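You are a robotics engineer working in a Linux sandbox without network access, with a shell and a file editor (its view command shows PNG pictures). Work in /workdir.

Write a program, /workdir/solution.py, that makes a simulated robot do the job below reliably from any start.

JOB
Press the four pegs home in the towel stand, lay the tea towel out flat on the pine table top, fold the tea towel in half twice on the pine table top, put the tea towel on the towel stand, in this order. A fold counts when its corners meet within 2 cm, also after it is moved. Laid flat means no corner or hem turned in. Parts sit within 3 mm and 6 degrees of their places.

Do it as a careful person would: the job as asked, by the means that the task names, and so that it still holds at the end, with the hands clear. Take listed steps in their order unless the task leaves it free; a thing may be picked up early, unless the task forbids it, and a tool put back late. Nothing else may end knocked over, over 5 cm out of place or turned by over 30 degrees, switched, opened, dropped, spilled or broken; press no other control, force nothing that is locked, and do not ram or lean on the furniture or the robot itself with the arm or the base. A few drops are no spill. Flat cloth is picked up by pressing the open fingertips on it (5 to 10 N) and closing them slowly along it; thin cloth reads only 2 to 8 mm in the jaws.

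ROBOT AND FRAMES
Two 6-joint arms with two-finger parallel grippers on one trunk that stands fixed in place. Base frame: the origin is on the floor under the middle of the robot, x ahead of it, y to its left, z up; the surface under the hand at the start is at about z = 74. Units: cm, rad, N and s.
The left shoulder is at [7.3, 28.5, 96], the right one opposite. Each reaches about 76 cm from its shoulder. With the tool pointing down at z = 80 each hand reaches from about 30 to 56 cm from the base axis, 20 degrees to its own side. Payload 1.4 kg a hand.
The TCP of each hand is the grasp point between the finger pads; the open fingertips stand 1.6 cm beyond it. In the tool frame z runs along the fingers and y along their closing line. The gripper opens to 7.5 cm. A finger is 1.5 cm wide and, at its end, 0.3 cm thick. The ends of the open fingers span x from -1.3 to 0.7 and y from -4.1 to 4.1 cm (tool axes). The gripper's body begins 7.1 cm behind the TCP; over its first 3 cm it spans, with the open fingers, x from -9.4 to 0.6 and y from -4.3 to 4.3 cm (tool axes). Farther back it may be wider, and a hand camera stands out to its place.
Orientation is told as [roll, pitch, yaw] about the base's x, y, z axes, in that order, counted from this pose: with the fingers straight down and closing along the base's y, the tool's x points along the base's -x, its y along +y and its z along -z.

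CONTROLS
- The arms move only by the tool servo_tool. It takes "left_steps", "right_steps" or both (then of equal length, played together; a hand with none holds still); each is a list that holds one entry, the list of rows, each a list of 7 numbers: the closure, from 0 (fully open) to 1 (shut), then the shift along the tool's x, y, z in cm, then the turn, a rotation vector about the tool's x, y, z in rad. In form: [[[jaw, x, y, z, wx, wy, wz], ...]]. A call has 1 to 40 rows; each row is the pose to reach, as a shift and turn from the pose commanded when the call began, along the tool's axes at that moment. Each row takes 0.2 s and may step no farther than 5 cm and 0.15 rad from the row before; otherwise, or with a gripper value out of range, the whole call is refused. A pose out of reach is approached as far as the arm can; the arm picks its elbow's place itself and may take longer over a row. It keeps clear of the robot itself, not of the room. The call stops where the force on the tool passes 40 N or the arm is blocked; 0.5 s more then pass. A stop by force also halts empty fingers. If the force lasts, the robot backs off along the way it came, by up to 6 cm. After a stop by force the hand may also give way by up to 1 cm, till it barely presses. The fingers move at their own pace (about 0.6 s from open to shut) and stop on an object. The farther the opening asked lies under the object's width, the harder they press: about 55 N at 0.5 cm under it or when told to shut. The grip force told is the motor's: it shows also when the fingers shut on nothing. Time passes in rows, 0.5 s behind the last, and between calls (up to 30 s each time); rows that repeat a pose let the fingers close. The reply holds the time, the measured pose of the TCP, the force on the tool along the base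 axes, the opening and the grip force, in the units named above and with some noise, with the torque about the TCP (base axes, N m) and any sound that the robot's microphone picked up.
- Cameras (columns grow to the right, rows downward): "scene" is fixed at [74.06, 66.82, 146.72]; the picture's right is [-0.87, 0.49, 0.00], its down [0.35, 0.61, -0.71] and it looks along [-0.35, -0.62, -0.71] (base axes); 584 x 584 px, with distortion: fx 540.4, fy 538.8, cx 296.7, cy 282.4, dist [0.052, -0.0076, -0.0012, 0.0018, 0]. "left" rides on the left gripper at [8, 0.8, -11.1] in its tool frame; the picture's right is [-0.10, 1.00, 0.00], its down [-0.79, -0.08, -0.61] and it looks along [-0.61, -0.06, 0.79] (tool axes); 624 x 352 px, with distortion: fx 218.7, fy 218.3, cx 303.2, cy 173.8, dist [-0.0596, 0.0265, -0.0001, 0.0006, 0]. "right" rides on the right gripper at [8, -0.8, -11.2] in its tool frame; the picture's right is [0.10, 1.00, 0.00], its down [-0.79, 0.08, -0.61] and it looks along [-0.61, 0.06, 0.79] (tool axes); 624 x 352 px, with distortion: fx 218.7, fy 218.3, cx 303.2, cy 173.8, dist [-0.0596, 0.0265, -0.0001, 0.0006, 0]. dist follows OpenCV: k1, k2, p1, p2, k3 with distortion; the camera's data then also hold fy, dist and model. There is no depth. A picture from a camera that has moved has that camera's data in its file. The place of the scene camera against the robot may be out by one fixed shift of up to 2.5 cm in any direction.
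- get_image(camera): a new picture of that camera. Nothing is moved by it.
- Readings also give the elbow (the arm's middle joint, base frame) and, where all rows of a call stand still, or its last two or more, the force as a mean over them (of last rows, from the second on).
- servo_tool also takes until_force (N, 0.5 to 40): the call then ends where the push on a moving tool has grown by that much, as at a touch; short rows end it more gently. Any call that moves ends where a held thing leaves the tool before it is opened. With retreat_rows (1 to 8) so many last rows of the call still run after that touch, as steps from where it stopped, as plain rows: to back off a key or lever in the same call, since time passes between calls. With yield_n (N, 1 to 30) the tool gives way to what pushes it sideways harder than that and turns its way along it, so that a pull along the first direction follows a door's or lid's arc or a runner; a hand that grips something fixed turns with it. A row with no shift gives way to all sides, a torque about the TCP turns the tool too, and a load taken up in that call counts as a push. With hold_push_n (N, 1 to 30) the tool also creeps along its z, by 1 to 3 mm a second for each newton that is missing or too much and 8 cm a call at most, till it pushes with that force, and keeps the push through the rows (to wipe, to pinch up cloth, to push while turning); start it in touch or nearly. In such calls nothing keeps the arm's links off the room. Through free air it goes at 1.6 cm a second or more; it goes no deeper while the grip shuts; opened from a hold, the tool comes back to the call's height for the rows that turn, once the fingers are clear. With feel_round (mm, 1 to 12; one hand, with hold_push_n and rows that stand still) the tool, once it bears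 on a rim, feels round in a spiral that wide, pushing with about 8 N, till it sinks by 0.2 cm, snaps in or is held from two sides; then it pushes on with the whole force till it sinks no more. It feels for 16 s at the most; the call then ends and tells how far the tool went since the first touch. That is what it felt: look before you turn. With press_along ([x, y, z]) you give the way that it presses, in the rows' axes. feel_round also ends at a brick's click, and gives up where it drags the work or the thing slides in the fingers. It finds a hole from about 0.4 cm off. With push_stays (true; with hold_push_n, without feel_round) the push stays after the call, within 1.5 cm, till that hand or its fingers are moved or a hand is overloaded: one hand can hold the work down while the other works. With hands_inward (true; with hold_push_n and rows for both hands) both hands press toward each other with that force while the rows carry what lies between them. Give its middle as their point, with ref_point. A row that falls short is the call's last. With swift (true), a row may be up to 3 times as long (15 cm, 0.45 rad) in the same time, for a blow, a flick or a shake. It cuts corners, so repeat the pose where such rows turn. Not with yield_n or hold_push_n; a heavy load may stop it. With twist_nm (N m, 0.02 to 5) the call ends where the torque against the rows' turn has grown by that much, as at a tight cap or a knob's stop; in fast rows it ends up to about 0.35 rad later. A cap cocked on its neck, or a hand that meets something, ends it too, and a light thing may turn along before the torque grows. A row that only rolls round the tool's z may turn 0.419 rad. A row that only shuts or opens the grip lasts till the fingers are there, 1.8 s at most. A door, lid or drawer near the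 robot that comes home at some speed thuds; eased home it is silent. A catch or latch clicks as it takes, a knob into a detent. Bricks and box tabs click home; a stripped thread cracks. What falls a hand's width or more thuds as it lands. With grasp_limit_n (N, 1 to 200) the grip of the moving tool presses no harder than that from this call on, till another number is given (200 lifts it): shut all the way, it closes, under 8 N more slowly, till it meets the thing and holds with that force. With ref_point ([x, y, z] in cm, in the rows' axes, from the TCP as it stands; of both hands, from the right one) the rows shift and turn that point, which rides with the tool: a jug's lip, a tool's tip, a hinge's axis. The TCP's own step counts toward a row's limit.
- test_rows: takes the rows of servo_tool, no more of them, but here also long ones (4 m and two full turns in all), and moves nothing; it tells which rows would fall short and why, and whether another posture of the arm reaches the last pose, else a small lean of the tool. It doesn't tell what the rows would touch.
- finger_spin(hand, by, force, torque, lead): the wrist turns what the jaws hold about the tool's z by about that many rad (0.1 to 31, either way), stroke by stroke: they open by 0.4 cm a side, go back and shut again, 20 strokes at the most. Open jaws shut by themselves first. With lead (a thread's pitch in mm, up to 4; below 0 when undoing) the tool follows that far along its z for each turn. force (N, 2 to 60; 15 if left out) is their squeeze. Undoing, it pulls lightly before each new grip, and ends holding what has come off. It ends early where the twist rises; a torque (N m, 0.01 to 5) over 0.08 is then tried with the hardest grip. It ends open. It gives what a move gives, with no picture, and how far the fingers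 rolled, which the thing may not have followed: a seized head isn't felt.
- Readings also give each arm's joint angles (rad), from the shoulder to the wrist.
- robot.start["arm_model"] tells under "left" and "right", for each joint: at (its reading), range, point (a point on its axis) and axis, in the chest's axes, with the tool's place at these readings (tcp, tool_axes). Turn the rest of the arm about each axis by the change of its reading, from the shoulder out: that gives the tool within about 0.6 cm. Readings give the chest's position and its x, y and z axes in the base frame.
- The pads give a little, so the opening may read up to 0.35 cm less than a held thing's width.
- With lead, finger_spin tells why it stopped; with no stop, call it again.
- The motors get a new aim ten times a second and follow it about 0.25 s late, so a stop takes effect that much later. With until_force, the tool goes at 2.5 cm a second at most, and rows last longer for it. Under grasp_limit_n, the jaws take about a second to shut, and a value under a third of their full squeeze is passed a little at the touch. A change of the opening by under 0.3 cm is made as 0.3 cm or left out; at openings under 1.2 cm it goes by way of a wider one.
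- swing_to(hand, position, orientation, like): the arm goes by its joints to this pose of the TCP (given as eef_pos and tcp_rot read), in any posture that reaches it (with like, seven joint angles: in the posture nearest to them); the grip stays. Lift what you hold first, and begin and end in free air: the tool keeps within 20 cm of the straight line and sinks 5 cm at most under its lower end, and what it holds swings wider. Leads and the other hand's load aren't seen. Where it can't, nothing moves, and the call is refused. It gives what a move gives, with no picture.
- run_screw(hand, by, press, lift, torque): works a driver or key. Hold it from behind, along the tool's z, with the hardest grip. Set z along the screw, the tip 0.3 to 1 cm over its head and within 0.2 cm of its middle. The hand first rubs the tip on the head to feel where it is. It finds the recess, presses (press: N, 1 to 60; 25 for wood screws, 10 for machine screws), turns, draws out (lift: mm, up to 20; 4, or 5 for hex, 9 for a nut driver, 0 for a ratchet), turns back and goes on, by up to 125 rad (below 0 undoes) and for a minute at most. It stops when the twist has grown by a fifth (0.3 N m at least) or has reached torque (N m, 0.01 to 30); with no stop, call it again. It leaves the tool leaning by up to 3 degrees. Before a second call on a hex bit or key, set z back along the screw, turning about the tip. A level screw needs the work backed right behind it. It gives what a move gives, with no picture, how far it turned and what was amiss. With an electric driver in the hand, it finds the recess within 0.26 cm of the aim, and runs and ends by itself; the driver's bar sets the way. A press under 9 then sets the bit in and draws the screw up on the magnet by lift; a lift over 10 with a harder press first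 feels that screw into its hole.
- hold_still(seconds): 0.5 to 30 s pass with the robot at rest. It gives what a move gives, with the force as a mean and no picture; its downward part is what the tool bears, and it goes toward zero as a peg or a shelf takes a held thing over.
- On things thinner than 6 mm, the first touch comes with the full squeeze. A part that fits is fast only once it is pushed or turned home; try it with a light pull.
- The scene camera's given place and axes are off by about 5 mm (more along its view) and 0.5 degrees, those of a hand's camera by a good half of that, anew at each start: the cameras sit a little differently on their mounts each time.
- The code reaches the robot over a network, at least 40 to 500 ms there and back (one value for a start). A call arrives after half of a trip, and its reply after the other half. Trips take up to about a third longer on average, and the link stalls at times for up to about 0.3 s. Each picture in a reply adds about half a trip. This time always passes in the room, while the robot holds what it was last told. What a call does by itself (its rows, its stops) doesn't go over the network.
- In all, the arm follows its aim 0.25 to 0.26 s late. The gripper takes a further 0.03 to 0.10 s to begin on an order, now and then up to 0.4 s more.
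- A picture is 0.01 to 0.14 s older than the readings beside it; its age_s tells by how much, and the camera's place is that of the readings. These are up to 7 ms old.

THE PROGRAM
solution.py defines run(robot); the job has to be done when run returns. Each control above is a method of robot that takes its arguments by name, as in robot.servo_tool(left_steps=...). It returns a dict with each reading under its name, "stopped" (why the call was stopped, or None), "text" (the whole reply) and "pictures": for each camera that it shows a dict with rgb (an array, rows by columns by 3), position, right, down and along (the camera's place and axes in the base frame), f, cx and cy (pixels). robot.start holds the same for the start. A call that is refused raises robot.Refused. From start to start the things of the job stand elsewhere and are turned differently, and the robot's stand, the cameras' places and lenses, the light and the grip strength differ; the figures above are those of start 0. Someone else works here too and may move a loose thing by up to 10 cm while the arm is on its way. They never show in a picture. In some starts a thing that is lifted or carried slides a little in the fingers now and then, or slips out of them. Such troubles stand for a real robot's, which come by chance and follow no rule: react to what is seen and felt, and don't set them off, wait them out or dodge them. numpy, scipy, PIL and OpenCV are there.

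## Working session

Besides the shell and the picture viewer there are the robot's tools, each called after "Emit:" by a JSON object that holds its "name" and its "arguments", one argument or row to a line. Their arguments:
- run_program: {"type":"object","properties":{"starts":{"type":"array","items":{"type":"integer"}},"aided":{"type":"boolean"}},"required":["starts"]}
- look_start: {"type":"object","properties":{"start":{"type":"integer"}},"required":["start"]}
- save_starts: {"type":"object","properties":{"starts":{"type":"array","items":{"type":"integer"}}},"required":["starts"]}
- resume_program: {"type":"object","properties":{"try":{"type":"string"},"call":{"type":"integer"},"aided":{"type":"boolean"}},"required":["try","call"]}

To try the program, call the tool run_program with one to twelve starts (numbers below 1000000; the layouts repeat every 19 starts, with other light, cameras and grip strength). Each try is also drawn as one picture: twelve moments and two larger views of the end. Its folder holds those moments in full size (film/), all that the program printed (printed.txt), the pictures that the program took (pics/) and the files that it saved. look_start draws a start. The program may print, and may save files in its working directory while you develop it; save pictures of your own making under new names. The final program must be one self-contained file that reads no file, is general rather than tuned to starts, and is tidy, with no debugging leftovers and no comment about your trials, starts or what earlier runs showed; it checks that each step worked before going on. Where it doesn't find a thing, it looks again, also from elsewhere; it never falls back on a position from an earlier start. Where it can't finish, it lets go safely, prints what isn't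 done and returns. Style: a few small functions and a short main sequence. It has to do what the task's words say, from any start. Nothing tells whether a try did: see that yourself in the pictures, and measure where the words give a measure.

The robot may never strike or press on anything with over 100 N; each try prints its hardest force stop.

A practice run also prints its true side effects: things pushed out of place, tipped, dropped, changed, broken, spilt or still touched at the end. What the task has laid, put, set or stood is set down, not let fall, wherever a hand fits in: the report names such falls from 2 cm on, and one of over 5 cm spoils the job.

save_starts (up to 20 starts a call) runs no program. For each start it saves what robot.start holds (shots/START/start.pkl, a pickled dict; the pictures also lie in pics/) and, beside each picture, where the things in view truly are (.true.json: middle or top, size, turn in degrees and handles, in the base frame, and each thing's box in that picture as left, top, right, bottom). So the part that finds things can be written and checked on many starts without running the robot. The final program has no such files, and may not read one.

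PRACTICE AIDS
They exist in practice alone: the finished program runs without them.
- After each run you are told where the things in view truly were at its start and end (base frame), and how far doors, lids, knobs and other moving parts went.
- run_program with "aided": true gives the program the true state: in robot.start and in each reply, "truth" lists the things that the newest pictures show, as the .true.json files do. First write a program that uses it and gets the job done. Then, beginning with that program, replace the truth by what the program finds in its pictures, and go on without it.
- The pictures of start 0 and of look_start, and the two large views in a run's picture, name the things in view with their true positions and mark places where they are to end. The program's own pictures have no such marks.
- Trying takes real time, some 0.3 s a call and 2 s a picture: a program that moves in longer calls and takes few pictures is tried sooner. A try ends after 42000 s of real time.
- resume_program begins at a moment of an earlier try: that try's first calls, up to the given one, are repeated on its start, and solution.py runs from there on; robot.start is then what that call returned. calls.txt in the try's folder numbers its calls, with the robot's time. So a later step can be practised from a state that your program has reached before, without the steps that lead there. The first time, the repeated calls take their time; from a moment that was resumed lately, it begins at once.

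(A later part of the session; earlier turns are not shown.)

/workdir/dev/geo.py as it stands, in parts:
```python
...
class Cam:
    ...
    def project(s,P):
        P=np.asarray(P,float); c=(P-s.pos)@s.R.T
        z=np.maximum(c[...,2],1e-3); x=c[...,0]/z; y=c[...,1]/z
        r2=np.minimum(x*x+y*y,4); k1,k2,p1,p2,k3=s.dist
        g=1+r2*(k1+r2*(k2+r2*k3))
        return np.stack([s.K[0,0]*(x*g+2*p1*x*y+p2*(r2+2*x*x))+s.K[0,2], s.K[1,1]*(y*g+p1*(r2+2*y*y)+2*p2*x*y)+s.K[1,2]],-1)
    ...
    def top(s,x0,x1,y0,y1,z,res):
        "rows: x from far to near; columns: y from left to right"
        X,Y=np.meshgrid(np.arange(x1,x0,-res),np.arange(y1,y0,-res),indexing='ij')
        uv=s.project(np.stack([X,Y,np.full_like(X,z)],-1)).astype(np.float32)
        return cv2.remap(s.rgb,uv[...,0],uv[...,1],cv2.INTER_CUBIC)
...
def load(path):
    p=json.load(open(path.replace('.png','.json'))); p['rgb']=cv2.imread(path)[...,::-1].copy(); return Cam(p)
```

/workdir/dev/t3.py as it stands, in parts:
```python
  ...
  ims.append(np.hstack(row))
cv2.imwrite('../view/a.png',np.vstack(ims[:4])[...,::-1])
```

```bash
cd /workdir; ls -R runs/002_start0 | head -80; head -c 5000 runs/002_start0/printed.txt; head -30 runs/002_start0/calls.txt
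```

```text
runs/002_start0:
calls.txt
film
film.png
log.pkl
pics
printed.txt
solution.py

runs/002_start0/film:
00_0s.png
01_6s.png
02_6s.png
03_12s.png
04_12s.png
05_19s.png
06_19s.png
07_24s.png
08_24s.png
09_25s.png
10_25s.png
11_25s.png

runs/002_start0/pics:
000_left.json
000_left.png
000_right.json
000_right.png
000_scene.json
000_scene.png
002_left.json
002_left.png
003_right.json
003_right.png
006_left.json
006_left.png
007_right.json
007_right.png
009_left.json
009_left.png
010_right.json
010_right.png
013_left.json
013_left.png
014_right.json
014_right.png
016_left.json
016_left.png
017_right.json
017_right.png
020_left.json
020_left.png
021_right.json
021_right.png
023_left.json
023_left.png
024_right.json
024_right.png
027_left.json
027_left.png
028_right.json
028_right.png
030_scene.json
030_scene.png
/workdir/runs/002_start0 ['.link', 'solution.py', 'printed.txt', 'pics'] 3.13.15 (main, Aug  5 2026, 12:25:43) [GCC 15.3.0] ['Refused', 'start']
wall 1.49 rows 12 ['stopped', 'text', 'clock', 'left_eef_pos', 'left_tcp_rot', 'left_wrist_force', 'left_mean force', 'left_wrist_torque', 'left_gripper_width', 'left_finger_force', 'left_joint angles', 'left_elbow', 'right_eef_pos', 'right_tcp_rot', 'right_wrist_force', 'right_mean force', 'right_wrist_torque', 'right_gripper_width', 'right_finger_force', 'right_joint angles', 'right_elbow', "left joints allow a turn about the tool's z of", "right joints allow a turn about the tool's z of", 'chest position', 'chest axes', 'truth', 'pictures'] []
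clock: 3.0
left_eef_pos: [34.72, 30.18, 95.07]
left_tcp_rot: [0.014, 0.002, 0.0]
left_wrist_force: [-1.4, 0.1, -0.7]
left_mean force: [-4.81, 0.14, -1.16]
left_wrist_torque: [0.06, 0.02, 0.04]
left_gripper_width: 7.5
left_finger_force: 0.1
left_joint angles: [0.002, 0.232, 0.0, 1.682, 1.229, 1.585, 0.002]
left_elbow: [14.09, 30.0, 121.68]
right_eef_pos: [34.95, -25.02, 95.26]
right_tcp_rot: [0.003, -0.004, 0.0]
right_wrist_force: [-0.7, -1.1, 0.7]
right_mean force: [-0.61, -0.71, 1.18]
right_wrist_torque: [0.02, 0.04, 0.03]
right_gripper_width: 7.5
right_finger_force: 0.2
right_joint angles: [0.147, 0.248, 0.0, 1.653, 1.236, 1.567, 0.147]
right_elbow: [14.4, -28.81, 121.62]
left joints allow a turn about the tool's z of: [2.094, -2.094]
right joints allow a turn about the tool's z of: [1.92, -2.269]
chest position: [-0.0, -0.01, 96.0]
chest axes: [[1.0, 0.0, 0.0], [0.0, 1.0, 0.0], [0.0, 0.0, 1.0]]
  left [35, 30, 95] err [-0.28  0.18  0.07] [ 0.8  0.1 -0. ] [-1.4, 0.1, -0.7] None 3.0
  right [35, -25, 95] err [-0.05 -0.02  0.26] [ 0.2 -0.2  0. ] [-0.7, -1.1, 0.7] None 3.0
taken ['stopped', 'text', 'taken', 'truth', 'pictures'] 0.5496668815612793
taken ['stopped', 'text', 'taken', 'truth', 'pictures'] 0.484499454498291
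wall 1.23 rows 7  []
  left [45, 30, 90] err [-0.05  0.14  0.2 ] [ 0.8 -0.3  0. ] [-3.1, -0.1, 0.2] None 5.8
  right [45, -28, 88] err [-0.27  0.15  0.17] [ 0.1  0.2 -0.1] [-3.5, -0.9, 0.2] None 5.8
wall 1.48 rows 9  []
  left [55, 30, 88] err [-0.08 -0.09 -0.14] [ 0.1  0.3 -0. ] [8.9, 0.7, 0.2] None 9.1
  right [50, -10, 85] err [-0.02  0.03  0.3 ] [ 0.5  0.2 -0.3] [5.4, 1.7, 0.0] None 9.1
wall 1.14 rows 7  []
  left [62, 38, 83] err [-0.25 -0.1   0.18] [-0.1  0.2 -0.3] [-2.5, -0.5, 0.1] None 11.9
  right [40, -10, 82] err [ 0.36 -0.08  0.26] [ 0.  -0.5  0. ] [1.4, -0.8, -0.4] None 11.9
wall 1.48 rows 10  []
  left [62, 20, 83] err [0.07 0.09 0.39] [ 0.  -0.4  0.4] [-2.8, 0.7, 0.1] None 15.2
  right [60, -10, 82] err [-0.09  0.03  0.21] [-0.1 -0.1 -0.2] [-3.1, -0.6, 0.3] None 15.2
wall 1.49 rows 10  []
  left [40, 15, 82] err [ 0.11  0.04 -0.09] [0.1 0.1 0.2] [-3.0, 1.5, 1.3] None 18.6
  right [60, -30, 84] err [-0.15  0.05 -0.48] [-0.2  0.6  0. ] [1.6, -0.5, 0.2] None 18.6
wall 1.17 rows 8  []
  left [40, 0, 82] err [0.16 0.15 0.2 ] [-0.2 -0.2  0.4] [-1.0, 2.5, 0.7] None 21.5
  right [45, -35, 84] err [ 0.08  0.   -0.21] [-0.1  0.3 -0.3] [1.8, 0.6, -0.4] None 21.5
wall 0.88 rows 5  []
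  left [45, -5, 82] err [0.17 0.11 0.26] [-0.2 -0.3  0. ] [1.9, -1.7, 0.3] None 23.9
  right [45, -35, 90] err [-0.14 -0.03 -0.35] [-0.1  0.5 -0.2] [-0.3, -0.3, -2.0] None 23.9
{'stopped': None, 'text': 'left hand would fall short: row 2 (row 2: the arm is stretched; short by 21.9 cm and 0.0 rad; no clear posture reaches the last pose from here)', 'left hand would fall short': 'row 2 (row 2: the arm is stretched; short by 21.9 cm and 0.0 rad; no clear posture reaches the last pose from here)', 'truth': [{'name': 'towel stand', 'centre': [47.8, 27.0, 74.8], 'size': [28.0, 28.0, 1.7], 'yaw': -93.0, 'tilt': 0, 'foot_top_z': [74.0, 75.7]}, {'name': 'pine peg', 'centre': [35.9, -19.9, 77.4], 'size': [1.8, 1.8, 6.0], 'yaw': -88.0, 'tilt': 0, 'foot_top_z': [74.4, 80.4]}, {'name': 'pine peg', 'centre': [36.2, -25.0, 77.4], 'size': [1.8, 1.8, 6.0], 'yaw': -88.0, 'tilt': 0, 'foot_top_z': [74.4, 80.4]}, {'name': 'pine peg', 'centre': [36.4, -30.2, 77.4], 'size': [1.8, 1.8, 6.0], 'yaw': -88.0, 'tilt': 0, 'foot_top_z': [74.4, 80.4]}, {'name': 'pine peg', 'centre': [36.6, -35.4, 77.4], 'size': [1.8, 1.8, 6.0], 'yaw': -88.0, 'tilt': 0, 'foot_top_z': [74.4, 80.4]}, {'name': 'tea towel', 'centre': [58.4, -30.1, 75.2], 'corners': [[71.2, -42.8, 74.1], [70.9, -19.5, 74.1], [44.1, -16.2, 74.1], [46.0, -40.5, 74.1]], 'top_z': 78.5, 'own_corners': [[44.1, -16.2, 74.1], [46.0, -40.5, 74.1], [71.2, -42.8, 74.1], [70.9, -19.5, 74.1]], 'lies_open': 0.48}, {'name': 'pine table top', 'top': [69.5, 40.0, 74.0], 'size': [168.0, 79.0], 'yaw': -90.0}, {'name': 'towel stand', 'top': [47.8, 27.0, 75.7], 'size': [27.0, 27.0], 'yaw': -93.0}, {'name': 'peg tray', 'centre': [36.3, -27.6, 74.6], 'size': [22.0, 9.0, 1.2], 'yaw': -88.0, 'tilt': 0, 'foot_top_z': [74.0, 75.2]}], 'pictures': {}}
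1 3.0 s servo_tool
2 3.2 s get_image
3 3.6 s get_image
4 5.8 s servo_tool
5 6.0 s get_image
6 6.3 s get_image
7 9.1 s servo_tool
8 9.3 s get_image
9 9.7 s get_image
10 11.9 s servo_tool
11 12.1 s get_image
12 12.4 s get_image
13 15.2 s servo_tool
14 15.4 s get_image
15 15.7 s get_image
16 18.6 s servo_tool
17 18.8 s get_image
18 19.1 s get_image
19 21.5 s servo_tool
20 21.7 s get_image
21 22.1 s get_image
22 23.9 s servo_tool
23 24.1 s get_image
24 24.4 s get_image
25 24.7 s test_rows
26 24.9 s get_image
```

View /workdir/runs/002_start0/film.png

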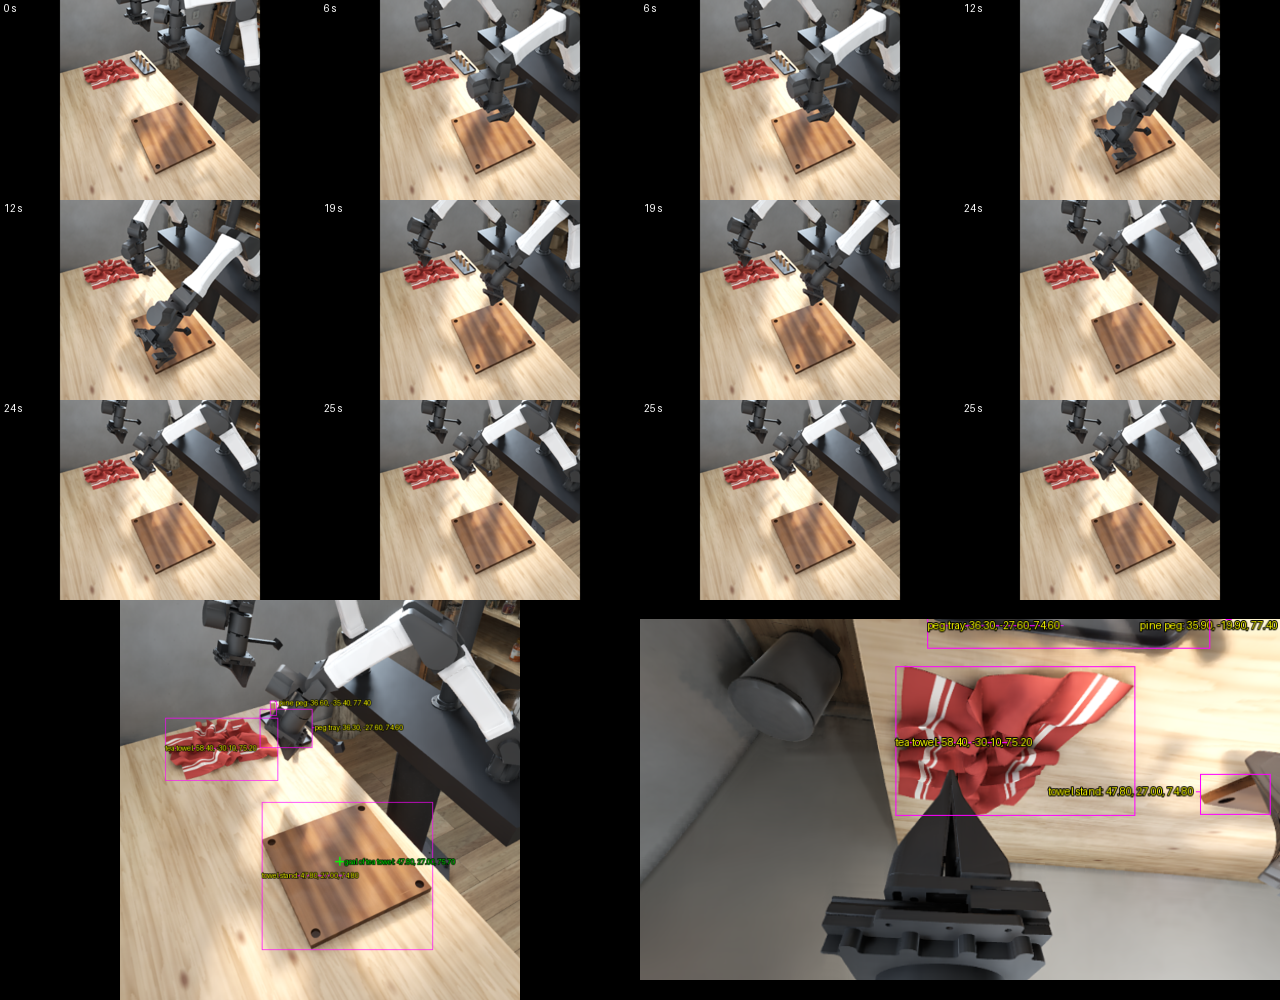

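```bash
cd /workdir; python3 -c "
import pickle,numpy as np,cv2
L=pickle.load(open('runs/002_start0/log.pkl','rb'))['log']
ims=[np.hstack([l['pics']['left']['rgb'],l['pics']['right']['rgb']]) for l in L]
cv2.imwrite('view/a.png',np.vstack([ims[i] for i in (1,3,4,6)])[...,::-1])
"
```

```text
(no output)
```

View /workdir/view/a.png

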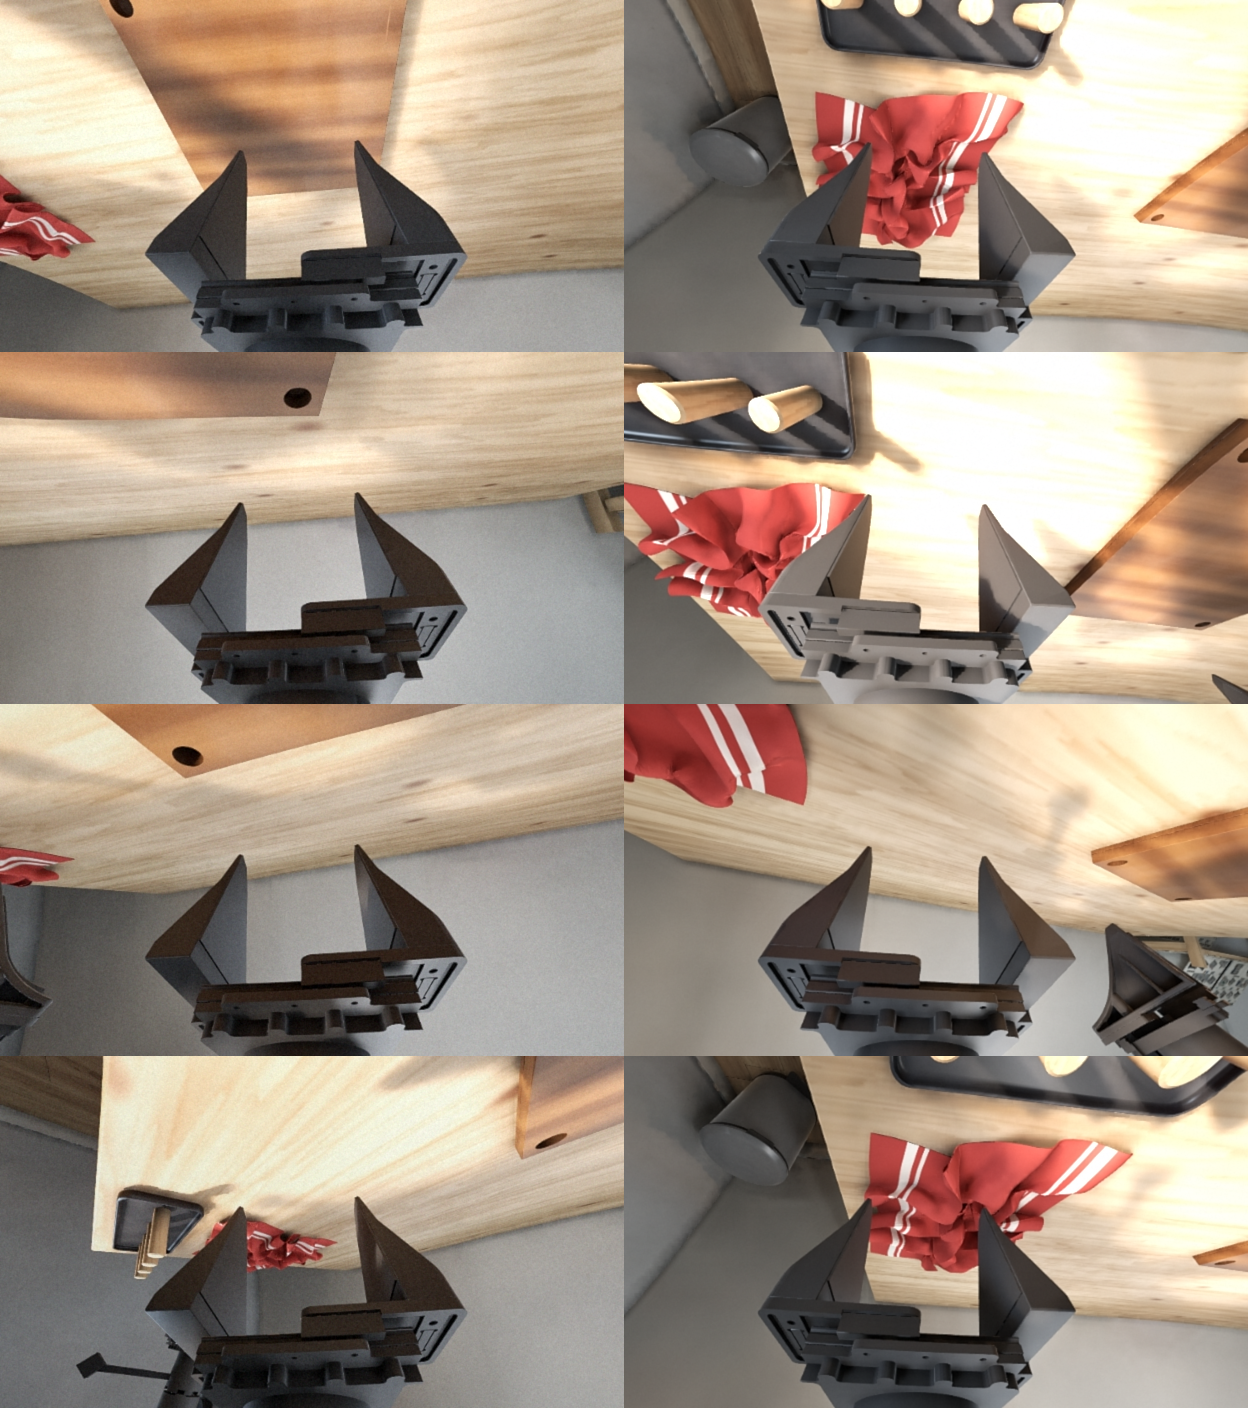

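```bash
cd /workdir; cat > dev/t4.py <<'EOF'
from geo import *
L=pickle.load(open('../runs/002_start0/log.pkl','rb'))
def norm(im):
    g=np.log(im.astype(np.float32).sum(2)+30)
    h=cv2.GaussianBlur(g,(0,0),1.0)-cv2.GaussianBlur(g,(0,0),5)
    h=h/np.sqrt(cv2.GaussianBlur(h*h,(0,0),8)+0.004**2)
    return np.repeat(np.clip(128+50*h,0,255).astype(np.uint8)[...,None],3,2)
cs=[Cam(L['start']['pictures']['scene']),Cam(L['start']['pictures']['left']),Cam(L['log'][2]['pics']['right']),Cam(L['log'][5]['pics']['left'])]
rows=[]
for c in cs:
    t=c.top(26,90,-48,60,74,0.2); rows.append(np.hstack([t,norm(t)]))
cv2.imwrite('../view/a.png',np.vstack(rows)[...,::-1])
EOF
cd dev; python3 t4.py
```

```text
(no output)
```

View /workdir/view/a.png

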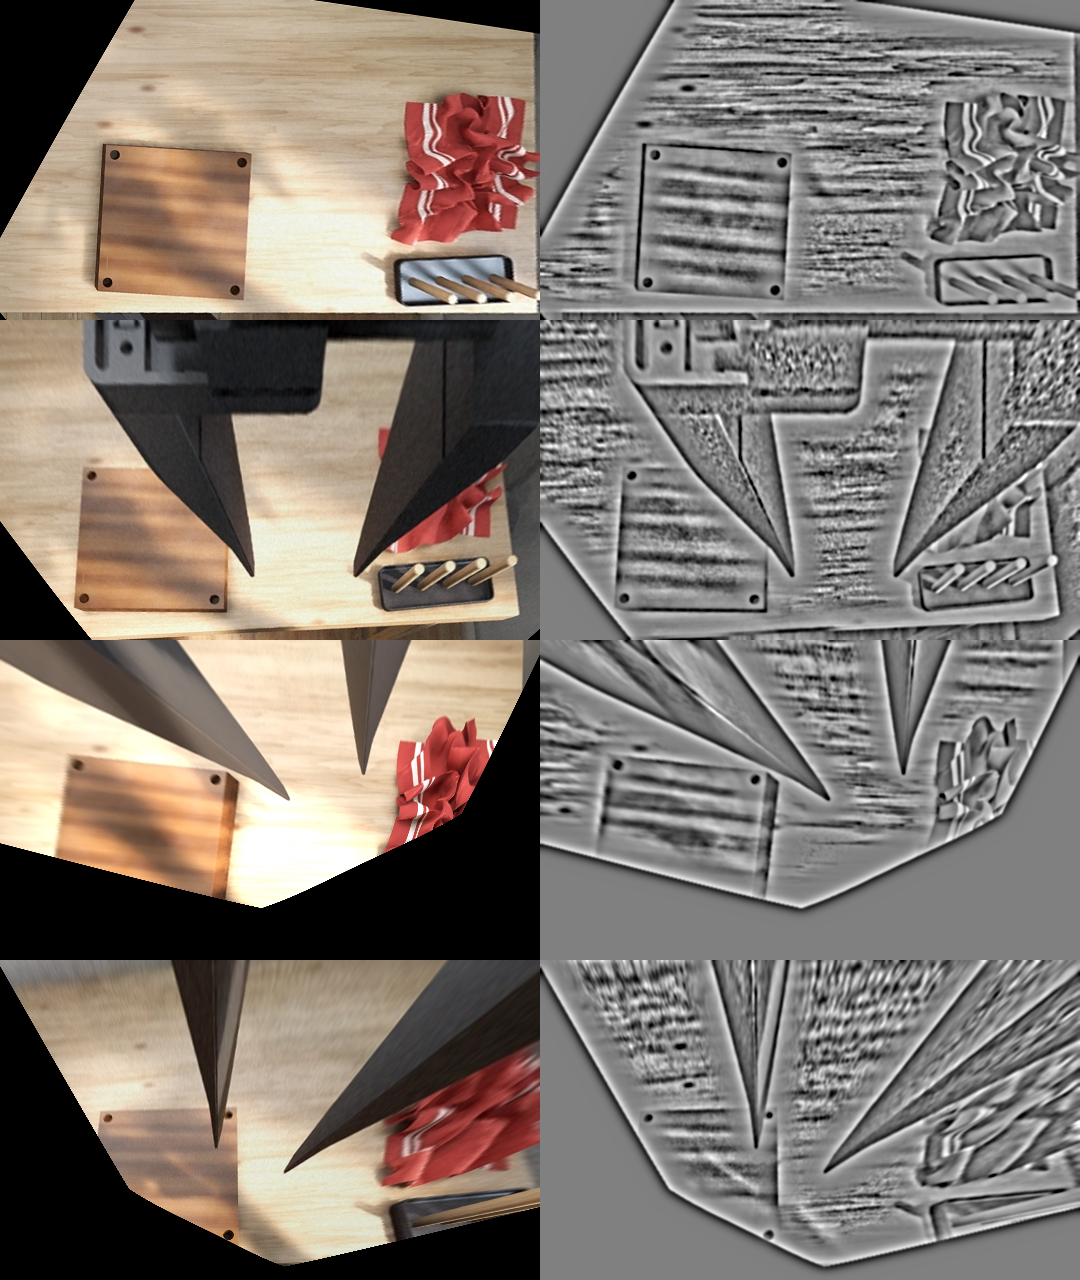

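```bash
cd /workdir; cat > solution.py <<'EOF'
import numpy as np, pickle, time, os, sys
from scipy.spatial.transform import Rotation as Rot
DOWN = np.diag([-1.0, 1.0, -1.0])
def rot(v): return Rot.from_rotvec(np.asarray(v,float)).as_matrix()
def aim(head,tilt,spin=0):
    return rot([0,0,np.radians(head)])@rot([0,-np.radians(tilt),0])@DOWN@rot([0,0,np.radians(spin)])
def run(robot):
    log=[]
    st=robot.start
    cmd={h:(np.array(st[h+'_eef_pos']),Rot.from_euler('xyz',st[h+'_tcp_rot']).as_matrix()@DOWN) for h in ('left','right')}
    def go(jaw=0,pic=True,**t):
        n=2
        for h,(p,R) in t.items():
            p0,R0=cmd[h]
            n=max(n,int(np.linalg.norm(np.array(p)-p0)/3)+1,int(Rot.from_matrix(R0.T@R).magnitude()/0.12)+1)
        kw={}
        for h,(p,R) in t.items():
            p0,R0=cmd[h]; d=R0.T@(np.array(p)-p0); w=Rot.from_matrix(R0.T@R).as_rotvec()
            kw[h+'_steps']=[[[jaw,*(d*min(1,k/n)),*(w*min(1,k/n))] for k in range(1,n+3)]]
            cmd[h]=(np.array(p,float),R)
        r=robot.servo_tool(**kw)
        for h,(p,R) in t.items():
            Rm=Rot.from_euler('xyz',r[h+'_tcp_rot']).as_matrix()@DOWN
            e=np.array(r[h+'_eef_pos'])-p
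            if np.linalg.norm(e)>1 or r['stopped']: print(' ',h,p,'err',np.round(e,2),np.round(np.degrees(Rot.from_matrix(Rm@R.T).as_rotvec()),1),r[h+'_wrist_force'],r['stopped'],r['clock'])
        if pic:
          for h in t:
            g=robot.get_image(camera=h)
            log.append(dict(h=h,r={k:v for k,v in r.items() if k!='pictures'},pic=g['pictures'][h],cmd=cmd[h]))
    T=[t for t in st['truth'] if t['name']=='towel stand'][0]; cx,cy=T['centre'][:2]
    go(pic=False,left=([35,30,95],aim(0,0)),right=([35,-30,95],aim(0,0)))
    def rad(h,p,tilt,dh=0,spin=0):
        b=np.array([6,30 if h=='left' else -30]); a=np.degrees(np.arctan2(p[1]-b[1],p[0]-b[0]))
        return (p,aim(a+dh,tilt,spin))
    for p,tilt,dh,spin in [([35,cy,98],0,0,0),([40,cy,97],-5,0,0),([35,cy,88],0,0,0),([33,cy,82],0,0,0),([35,cy,82],20,0,0),([38,cy,82],35,0,0),([45,cy,92],15,0,0),([45,cy,84],0,0,0),([52,cy,84],20,0,0),([55,cy+12,83],30,0,0),([55,cy-12,83],30,0,0),([60,cy-8,83],35,0,0),([60,cy+8,83],35,0,0),
          ([45,cy-15,92],5,0,-45),([45,cy-20,88],10,0,-90),([45,cy+15,92],5,0,45),([45,cy+20,88],10,0,90),([55,cy-18,88],30,0,-90),([40,cy,88],20,30,0),([40,cy,88],20,-30,0),([40,5,86],10,0,0),([42,-5,86],25,0,0),([42,-5,86],25,0,-90)]:
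        go(left=rad('left',p,tilt,dh,spin))
    go(pic=False,left=([25,50,100],aim(45,0)))
    for p,tilt,dh,spin in [([35,-30,95],0,0,0),([35,-30,87],0,0,0),([33,-10,98],0,0,0),([35,0,95],0,0,0),([35,0,84],0,0,0),([38,5,82],10,0,0),([38,10,88],20,0,0),([38,15,90],30,0,0),([42,-2,82],20,0,0),([42,-2,82],35,0,0),([50,0,82],30,0,0),([50,0,90],30,0,-45),([52,-5,88],30,0,-90),([42,-5,92],10,0,-45),([42,-5,92],10,0,45),([40,-5,88],20,30,0),([40,-5,88],20,-30,0)]:
        go(right=rad('right',p,tilt,dh,spin))
    pickle.dump(dict(log=log,start=st),open('log.pkl','wb'))
EOF
```

```text
(no output)
```

Emit:
{"name": "run_program", "arguments": {
  "starts": [4,6,13],
  "aided": true
}}

```text
start 4: the program ran to its end; ended at 107 s after 82 calls; force stops 0; side effects: none; picture: runs/003_start4/film.png
truly, at the start (base frame, cm): towel stand middle [52.1, 24.2, 74.8], turned -116.0 degrees; pine peg middle [36.4, -20.9, 77.4], turned -86.0 degrees; pine peg middle [36.8, -26.1, 77.4], turned -86.0 degrees; pine peg middle [37.2, -31.3, 77.4], turned -86.0 degrees; pine peg middle [37.5, -36.5, 77.4], turned -86.0 degrees; tea towel middle [58.4, -30.1, 75.2], its own corners [[44.1, -16.2, 74.1], [46.0, -40.5, 74.1], [71.2, -42.8, 74.1], [70.9, -19.5, 74.1]], 48% lying open; pine table top top [69.5, 40.0, 74.0], turned -90.0 degrees; towel stand top [52.1, 24.2, 75.7], turned -116.0 degrees; peg tray middle [37.0, -28.7, 74.6], turned -86.0 degrees
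truly, at the end (base frame, cm): towel stand middle [52.1, 24.2, 74.8], turned -116.0 degrees; pine peg middle [36.4, -20.9, 77.4], turned -86.0 degrees; pine peg middle [36.8, -26.1, 77.4], turned -86.0 degrees; pine peg middle [37.2, -31.3, 77.4], turned -86.0 degrees; pine peg middle [37.5, -36.5, 77.4], turned -86.0 degrees; tea towel middle [58.4, -30.1, 75.2], its own corners [[44.1, -16.2, 74.1], [46.0, -40.5, 74.1], [71.2, -42.8, 74.1], [70.9, -19.5, 74.1]], 48% lying open; pine table top top [69.5, 40.0, 74.0], turned -90.0 degrees; towel stand top [52.1, 24.2, 75.7], turned -116.0 degrees; peg tray middle [37.0, -28.7, 74.6], turned -86.0 degrees

start 6: the program ran to its end; ended at 125 s after 82 calls; force stops 0; side effects: none; picture: runs/003_start6/film.png
truly, at the start (base frame, cm): towel stand middle [50.0, 33.9, 74.8], turned -97.0 degrees; pine peg middle [35.8, -19.5, 77.4], turned -89.0 degrees; pine peg middle [35.9, -24.7, 77.4], turned -89.0 degrees; pine peg middle [36.0, -29.9, 77.4], turned -89.0 degrees; pine peg middle [36.0, -35.1, 77.4], turned -89.0 degrees; tea towel middle [58.4, -30.1, 75.2], its own corners [[44.1, -16.2, 74.1], [46.0, -40.5, 74.1], [71.2, -42.8, 74.1], [70.9, -19.5, 74.1]], 48% lying open; pine table top top [69.5, 40.0, 74.0], turned -90.0 degrees; towel stand top [50.0, 33.9, 75.7], turned -97.0 degrees; peg tray middle [35.9, -27.3, 74.6], turned -89.0 degrees
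truly, at the end (base frame, cm): towel stand middle [47.2, 42.0, 74.8], turned -96.0 degrees; pine peg middle [35.8, -19.5, 77.4], turned -89.0 degrees; pine peg middle [35.9, -24.7, 77.4], turned -89.0 degrees; pine peg middle [36.0, -29.9, 77.4], turned -89.0 degrees; pine peg middle [36.0, -35.1, 77.4], turned -89.0 degrees; tea towel middle [58.4, -30.1, 75.2], its own corners [[44.1, -16.2, 74.1], [46.0, -40.5, 74.1], [71.2, -42.8, 74.1], [70.9, -19.5, 74.1]], 48% lying open; pine table top top [69.5, 40.0, 74.0], turned -90.0 degrees; towel stand top [47.2, 42.0, 75.7], turned -96.0 degrees; peg tray middle [35.9, -27.3, 74.6], turned -89.0 degrees

start 13: the program ran to its end; ended at 101 s after 82 calls; force stops 0; side effects: none; picture: runs/003_start13/film.png
truly, at the start (base frame, cm): towel stand middle [51.1, 26.8, 74.8], turned -111.0 degrees; pine peg middle [37.1, -19.8, 77.4], turned -92.0 degrees; pine peg middle [36.9, -25.0, 77.4], turned -92.0 degrees; pine peg middle [36.7, -30.2, 77.4], turned -92.0 degrees; pine peg middle [36.5, -35.4, 77.4], turned -92.0 degrees; tea towel middle [58.4, -30.1, 75.2], its own corners [[44.1, -16.2, 74.1], [46.0, -40.5, 74.1], [71.2, -42.8, 74.1], [70.9, -19.5, 74.1]], 48% lying open; pine table top top [69.5, 40.0, 74.0], turned -90.0 degrees; towel stand top [51.1, 26.8, 75.7], turned -111.0 degrees; peg tray middle [36.8, -27.6, 74.6], turned -92.0 degrees
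truly, at the end (base frame, cm): towel stand middle [51.1, 26.8, 74.8], turned -111.0 degrees; pine peg middle [37.1, -19.8, 77.4], turned -92.0 degrees; tea towel middle [58.4, -30.1, 75.2], its own corners [[44.1, -16.2, 74.1], [46.0, -40.5, 74.1], [71.2, -42.8, 74.1], [70.9, -19.5, 74.1]], 48% lying open; pine table top top [69.5, 40.0, 74.0], turned -90.0 degrees; towel stand top [51.1, 26.8, 75.7], turned -111.0 degrees; peg tray middle [36.8, -27.6, 74.6], turned -92.0 degrees
```

```bash
cd /workdir; cat > dev/track.py <<'EOF'
from geo import *
from kin import *
from scipy import ndimage as ndi
from scipy.optimize import least_squares
import copy
def toolpose(r,h):
    return np.array(r[h+'_eef_pos']),Rot.from_euler('xyz',r[h+'_tcp_rot']).as_matrix()@DOWN
def grip_mask(cam,p,R,w):
    m=np.zeros(cam.rgb.shape[:2],np.uint8)
    parts=[[(x,y,z) for x in (-9,-0.2) for y in (-5.3,5.3) for z in (-7,-10)]]
    for s in (-1,1):
        a=w/2
        parts.append([(x,s*(a+y),1.8) for x in (-1.3,0.8) for y in (0,0.4)]+[(x,s*(a+y),-6) for x in (-4,0.8) for y in (0,2.6)]+[(x,s*(a+y),-7.5) for x in (-9,0.5) for y in (-3,2.6)])
    for P in parts:
        uv=cam.project(p+np.array(P)@R.T)
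        cv2.fillConvexPoly(m,cv2.convexHull(np.round(uv).astype(np.int32)),1)
    return cv2.dilate(m,np.ones((9,9),np.uint8))>0
def seg(a,b,n,out,kind):
    a=np.array(a,float);b=np.array(b,float); t=(np.arange(n)+0.5)/n
    return [(a+(b-a)*u,(b-a)/np.linalg.norm(b-a),np.array(out,float),kind) for u in t]
def model(c,yaw,eye,table=True):
    Q=rot([0,0,yaw]); c=np.array([c[0],c[1],0.]); E=[]
    for k in range(4):
        S=Q@rot([0,0,k*np.pi/2]); n=S[:,0]; t=S[:,1]
        front=(eye-c)@n>14
        z=74 if front else 75.7
        E+=seg(c+14*n-13.5*t+[0,0,z],c+14*n+13.5*t+[0,0,z],40,n,0)
        for a in np.arange(24)*np.pi/12:
            d=np.array([np.cos(a),np.sin(a),0]); E.append((c+12.3*(n+t)+[0,0,75.7]+HR*d,np.array([-d[1],d[0],0]),d,1))
    if table:
        E+=seg([30,-44,74],[30,124,74],120,[1,0,0],2) if eye[0]>30 else seg([30,-44,74],[30,124,74],120,[1,0,0],2)
        E+=seg([109,-44,74],[109,124,74],100,[-1,0,0],3)
        E+=seg([30,-44,74],[109,-44,74],60,[0,1,0],2)
        E+=seg([30,124,74],[109,124,74],30,[0,-1,0],2)
    return [np.array(x) for x in zip(*E)]
HR=1.0
def moved(cam,x,piv):
    c=copy.copy(cam); Q=rot(x[3:6]); c.pos=piv+x[:3]+Q@(cam.pos-piv); c.R=cam.R@Q.T; return c
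def normals(c,P,T,O):
    uv=c.project(P); t=c.project(P+0.02*T)-uv; o=c.project(P+0.02*O)-uv
    n=np.stack([t[:,1],-t[:,0]],1); n/=np.linalg.norm(n,axis=1,keepdims=True)+1e-9
    n*=np.sign((n*o).sum(1))[:,None]
    cc=(P-c.pos)@c.R.T
    ok=(cc[:,2]>2)&(np.hypot(cc[:,0],cc[:,1])<1.9*cc[:,2])&(uv[:,0]>3)&(uv[:,0]<c.rgb.shape[1]-4)&(uv[:,1]>3)&(uv[:,1]<c.rgb.shape[0]-4)
    return uv,n,ok
def chans(rgb,s):
    f=cv2.GaussianBlur(rgb.astype(np.float32),(0,0),s)
    L=np.log(f+10); return L.mean(2),(L[...,0]-L[...,2])
def samp(im,uv): return ndi.map_coordinates(im,[uv[...,1],uv[...,0]],order=1,mode='nearest')
def resp(ch,uv,n,kind,d=0.7):
    a=samp(ch[0],uv+d*n)-samp(ch[0],uv-d*n); b=samp(ch[1],uv+d*n)-samp(ch[1],uv-d*n)
    k=kind.reshape((-1,)+(1,)*(a.ndim-1))
    return np.where(k==3,b*1.5,np.where(k==0,a-0.5*b,a))
def fit(cam,piv,mask,c,yaw,x0=None,table=True):
    P,T,O,kind=model(c,yaw,cam.pos,table)
    ch=chans(cam.rgb,0.7)
    if x0 is None:
        cb=chans(cam.rgb,3); best=[]
        g=np.radians(np.arange(-8,8.1,1.33))
        for w in np.stack(np.meshgrid(g,g,g),-1).reshape(-1,3):
            uv,n,ok=normals(moved(cam,np.r_[0,0,0,w],piv),P[::3],T[::3],O[::3])
            ok&=samp(mask.astype(np.float32),uv)<0.5
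            best.append((np.clip(resp(cb,uv,n,kind[::3],3),-0.2,0.2)[ok].sum(),*w))
        x0=np.r_[0,0,0,max(best)[1:]]
    x=x0.copy()
    for rad in (12,8,5,3,2,2):
        uv,n,ok=normals(moved(cam,x,piv),P,T,O)
        s=np.arange(-rad,rad+.01,0.25); U=uv[:,None]+s[:,None]*n[:,None]
        r=resp(ch,U,n[:,None],kind); r[samp(mask.astype(np.float32),U)>0.1]=0
        k=r.argmax(1); ok&=(r.max(1)>0.03)&(k>0)&(k<len(s)-1)&(samp(mask.astype(np.float32),uv)<0.1)
        tg=U[np.arange(len(U)),k]
        f=lambda x:np.r_[((moved(cam,x,piv).project(P[ok])-tg[ok])*n[ok]).sum(1),x[:3]/2,x[3:]/0.15]
        o=least_squares(f,x,loss='cauchy',f_scale=rad/5); x=o.x
    res=o.fun[:-6]; cov=np.linalg.inv(o.jac.T@o.jac)
    return x,dict(n=int((abs(res)<0.7).sum()),N=int(ok.sum()),med=np.median(abs(res)) if len(res) else 9,sd=np.sqrt(np.diag(cov)),pts=tg[ok],res=res,P=P[ok],nrm=n[ok],kind=kind[ok])
EOF
cat > dev/t5.py <<'EOF'
from track import *
import sys
np.set_printoptions(precision=2,suppress=True,linewidth=200)
s=int(sys.argv[1])
L=pickle.load(open(f'../runs/003_start{s}/log.pkl','rb')); ims=[]; out=[]
for l in L['log']:
    h=l['h']; p,R=toolpose(l['r'],h); cam=Cam(l['pic']); m=grip_mask(cam,p,R,l['r'][h+'_gripper_width'])
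    st=[t for t in l['r']['truth'] if t['name']=='towel stand']
    if st: T=st[0]
    x,i=fit(cam,p,m,T['centre'],np.radians(T['yaw']))
    print(h[0],np.array(l['r'][h+'_joint angles'])[[0,1,3,4,5,6]],'dp',x[:3],'dr',np.degrees(x[3:]),'tool',np.degrees(R.T@x[3:]),i['n'],i['N'],round(i['med'],2),'sd %.2f'%i['sd'][:3].max())
    im=cam.rgb.copy(); im[m]//=2
    for u,r in zip(i['pts'],i['res']): cv2.circle(im,tuple(np.round(u).astype(int)),1,(0,255,0) if abs(r)<0.7 else (255,0,255),-1)
    ims.append(im); out.append(dict(h=h,r=l['r'],x=x,i=i,pic={k:v for k,v in l['pic'].items() if k!='rgb'},T=T))
pickle.dump(out,open(f'fit{s}.pkl','wb'))
cv2.imwrite(f'../view/fit{s}.png',np.vstack([np.hstack([ims[j] for j in js]) for js in ((0,3),(8,11),(14,21),(24,31))])[...,::-1])
EOF
cd dev; time (python3 t5.py 13 > o13.txt & python3 t5.py 4 > o4.txt; wait); cat o13.txt
```

```text
l [0.11 0.24 1.56 1.34 1.57 0.  ] dp [ 0.17 -0.1   0.18] dr [ 2.    0.73 -2.39] tool [-1.9   0.93  2.39] 134 177 0.27 sd 0.12
l [0.1  0.53 1.21 1.48 1.57 0.  ] dp [ 0.33 -0.2   0.24] dr [ 1.74  0.84 -3.08] tool [-1.89  1.    2.94] 145 200 0.27 sd 0.09
l [ 0.1   0.31  1.87  0.96  1.57 -0.  ] dp [0.14 0.03 0.16] dr [ 1.85  0.77 -2.17] tool [-1.77  0.97  2.16] 97 146 0.45 sd 0.08
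l [0.12 0.35 2.07 0.71 1.57 0.  ] dp [ 0.36  1.19 -1.57] dr [ 0.1  -5.63 -3.75] tool [-0.77 -5.57  3.76] 63 104 0.28 sd 0.07
l [0.11 0.14 2.36 0.29 1.57 0.  ] dp [-0.22  0.26  0.1 ] dr [ 2.42  0.78 -3.2 ] tool [-1.11  1.05  3.79] 112 151 0.24 sd 0.05
l [ 0.1   0.09  2.52 -0.07  1.57  0.  ] dp [-0.25  0.14 -0.06] dr [ 3.14  0.88 -2.28] tool [-1.2  1.2  3.6] 160 210 0.25 sd 0.05
l [0.09 0.38 1.59 0.9  1.57 0.  ] dp [ 0.07 -0.17  0.19] dr [ 2.67  1.36 -2.96] tool [-1.66  1.58  3.53] 140 161 0.22 sd 0.06
l [0.09 0.72 1.4  1.02 1.57 0.  ] dp [ 0.15 -0.06  0.24] dr [ 1.86  1.19 -3.42] tool [-1.72  1.33  3.43] 128 149 0.26 sd 0.03
l [ 0.07  0.68  1.48  0.64  1.57 -0.  ] dp [ 0.01 -0.21  0.04] dr [ 2.68  1.43 -2.79] tool [-1.5   1.61  3.48] 108 131 0.24 sd 0.09
l [-0.18  0.67  1.57  0.38  1.57 -0.  ] dp [ 0.87 -0.45 -0.72] dr [ 2.49  1.6  -2.21] tool [-1.25  1.12  3.29] 114 125 0.2 sd 0.54
l [0.3  0.73 1.46 0.42 1.57 0.  ] dp [ 0.14  0.08 -0.14] dr [ 3.58  0.6  -1.91] tool [-1.84  1.62  3.28] 106 136 0.27 sd 0.08
l [0.21 0.82 1.34 0.37 1.57 0.  ] dp [-0.02 -0.16 -0.19] dr [ 3.54  0.94 -1.86] tool [-1.6   1.65  3.41] 116 145 0.26 sd 0.05
l [-0.09  0.79  1.42  0.34  1.57 -0.  ] dp [-0.97 -0.33  0.23] dr [ 2.85  2.16 -1.88] tool [-1.43  1.9   3.26] 131 141 0.23 sd 0.52
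l [0.37 0.7  1.11 1.24 1.57 0.71] dp [0.19 0.18 0.04] dr [ 2.61  0.37 -3.03] tool [-2.37 -0.35  3.22] 146 193 0.27 sd 0.06
l [0.43 0.62 1.44 0.93 1.55 1.46] dp [-1.3   0.64 -2.19] dr [ 6.22 -3.46 -4.24] tool [-0.25 -6.35  5.32] 114 155 0.27 sd 0.14
l [-0.22  0.59  1.28  1.18  1.57 -0.71] dp [-0.11 -0.58  0.15] dr [ 1.57  1.81 -2.74] tool [-0.34  2.16  2.91] 113 190 0.45 sd 0.11
l [-0.29  0.5   1.62  0.85  1.59 -1.46] dp [ 0.11 -0.75 -0.64] dr [ 1.56  1.68 -3.13] tool [0.92 1.54 3.44] 57 64 0.22 sd 0.13
l [0.31 0.64 1.5  0.47 1.51 1.48] dp [-0.15 -0.   -0.57] dr [ 3.59 -0.18 -2.07] tool [-1.29 -1.85  3.49] 95 140 0.25 sd 0.09
l [0.12 0.21 2.   0.64 1.75 0.53] dp [-0.27  0.09  0.31] dr [ 2.34  1.51 -2.97] tool [-1.59  0.4   3.72] 152 210 0.27 sd 0.07
l [ 0.07  0.2   2.01  0.63  1.4  -0.51] dp [-0.12 -0.19  0.06] dr [ 3.04  0.75 -2.24] tool [-1.16  2.34  2.83] 122 208 0.48 sd 0.06
l [0.63 0.65 1.43 0.89 1.57 0.  ] dp [ 0.83  0.28 -0.31] dr [ 2.99 -0.4  -3.02] tool [-2.07  1.45  3.44] 109 126 0.23 sd 0.05
l [0.77 0.72 1.33 0.65 1.57 0.  ] dp [ 0.79  0.42 -0.47] dr [ 3.73 -1.1  -2.38] tool [-2.12  1.79  3.62] 80 92 0.23 sd 0.07
l [0.67 0.62 1.6  0.5  1.53 1.47] dp [ 0.59 -0.12  0.26] dr [ 5.43 -1.03 -3.45] tool [-3.07 -2.74  5.06] 64 89 0.26 sd 0.28
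r [-0.    0.24  1.67  1.23  1.57  0.  ] dp [ 0.55  0.31 -0.7 ] dr [ 1.15 -1.58  1.51] tool [-1.16 -1.56 -1.52] 172 241 0.26 sd 0.12
r [-0.    0.31  1.9   0.92  1.57  0.  ] dp [ 0.59  0.45 -0.39] dr [ 0.93 -1.64  1.54] tool [-0.94 -1.64 -1.54] 158 194 0.25 sd 0.14
r [0.63 0.41 1.33 1.4  1.57 0.  ] dp [-0.04  0.51 -0.78] dr [ 0.79 -1.75  1.07] tool [ 0.39 -1.87 -1.08] 133 168 0.26 sd 0.23
r [0.8  0.81 0.79 1.53 1.57 0.  ] dp [ 0.97 -2.35  2.43] dr [1.3  0.97 0.89] tool [-1.61 -0.25 -0.89] 79 100 0.27 sd 0.46
r [0.8  0.83 1.2  1.11 1.57 0.  ] dp [ 0.41 -2.49  1.92] dr [0.89 0.6  1.19] tool [-1.05 -0.21 -1.18] 59 61 0.2 sd 1.69
r [0.83 0.91 1.12 0.94 1.57 0.  ] dp [ 0.25 -3.43  0.44] dr [ 5.8  -0.83  0.45] tool [-3.34 -4.83  0.12] 110 135 0.25 sd 0.38
r [0.89 0.86 1.01 0.93 1.57 0.  ] dp [ 0.13 -0.48 -0.28] dr [ 0.27 -1.14  1.21] tool [ 0.27 -0.92 -1.38] 139 171 0.25 sd 0.09
r [0.95 0.85 0.98 0.79 1.57 0.  ] dp [-0.44 -0.46 -0.11] dr [-0.02 -1.18  1.27] tool [ 0.22 -0.66 -1.59] 175 213 0.2 sd 0.06
r [0.66 0.69 1.56 0.56 1.57 0.  ] dp [-0.43  0.19 -0.73] dr [ 1.44 -2.09  1.04] tool [-0.22 -2.53 -1.04] 120 197 0.48 sd 0.12
r [0.66 0.52 1.92 0.09 1.57 0.  ] dp [-0.19 -0.24 -0.01] dr [-0.14 -1.61  1.27] tool [ 0.18 -1.19 -1.67] 205 244 0.24 sd 0.10
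r [0.6  0.82 1.35 0.45 1.57 0.  ] dp [-0.57 -0.35  0.14] dr [-0.08 -1.37  1.63] tool [-0.09 -1.08 -1.83] 185 221 0.17 sd 0.08
r [ 0.66  0.72  1.25  0.65  1.6  -0.72] dp [-0.2  -0.29 -0.2 ] dr [ 0.23 -1.43  1.3 ] tool [ 0.84 -1.   -1.45] 161 218 0.28 sd 0.10
r [ 0.6   0.61  1.57  0.45  1.62 -1.48] dp [-0.48  0.27 -0.16] dr [-0.15 -1.66  1.17] tool [ 1.38  0.21 -1.48] 109 120 0.19 sd 0.18
r [ 0.67  0.63  1.22  1.11  1.59 -0.72] dp [ 0.28 -0.57  0.07] dr [ 0.68 -1.02  1.68] tool [ 0.68 -1.06 -1.65] 88 102 0.22 sd 0.35
r [0.54 0.65 1.21 1.12 1.56 0.71] dp [0.02 0.04 0.03] dr [ 0.55 -1.03  2.04] tool [-0.96 -0.69 -2.03] 157 194 0.28 sd 0.14
r [ 0.61  0.5   1.6   0.75  1.4  -0.51] dp [ 0.45 -1.37  0.63] dr [ 0.25 -0.99  1.2 ] tool [ 0.35 -0.62 -1.4 ] 90 94 0.24 sd 0.49
r [0.65 0.49 1.61 0.74 1.75 0.51] dp [-0.45 -0.09  0.01] dr [ 0.35 -0.96  1.44] tool [-0.72 -0.99 -1.27] 182 222 0.3 sd 0.12
real	0m35.824s
user	1m9.320s
sys	0m0.945s
```

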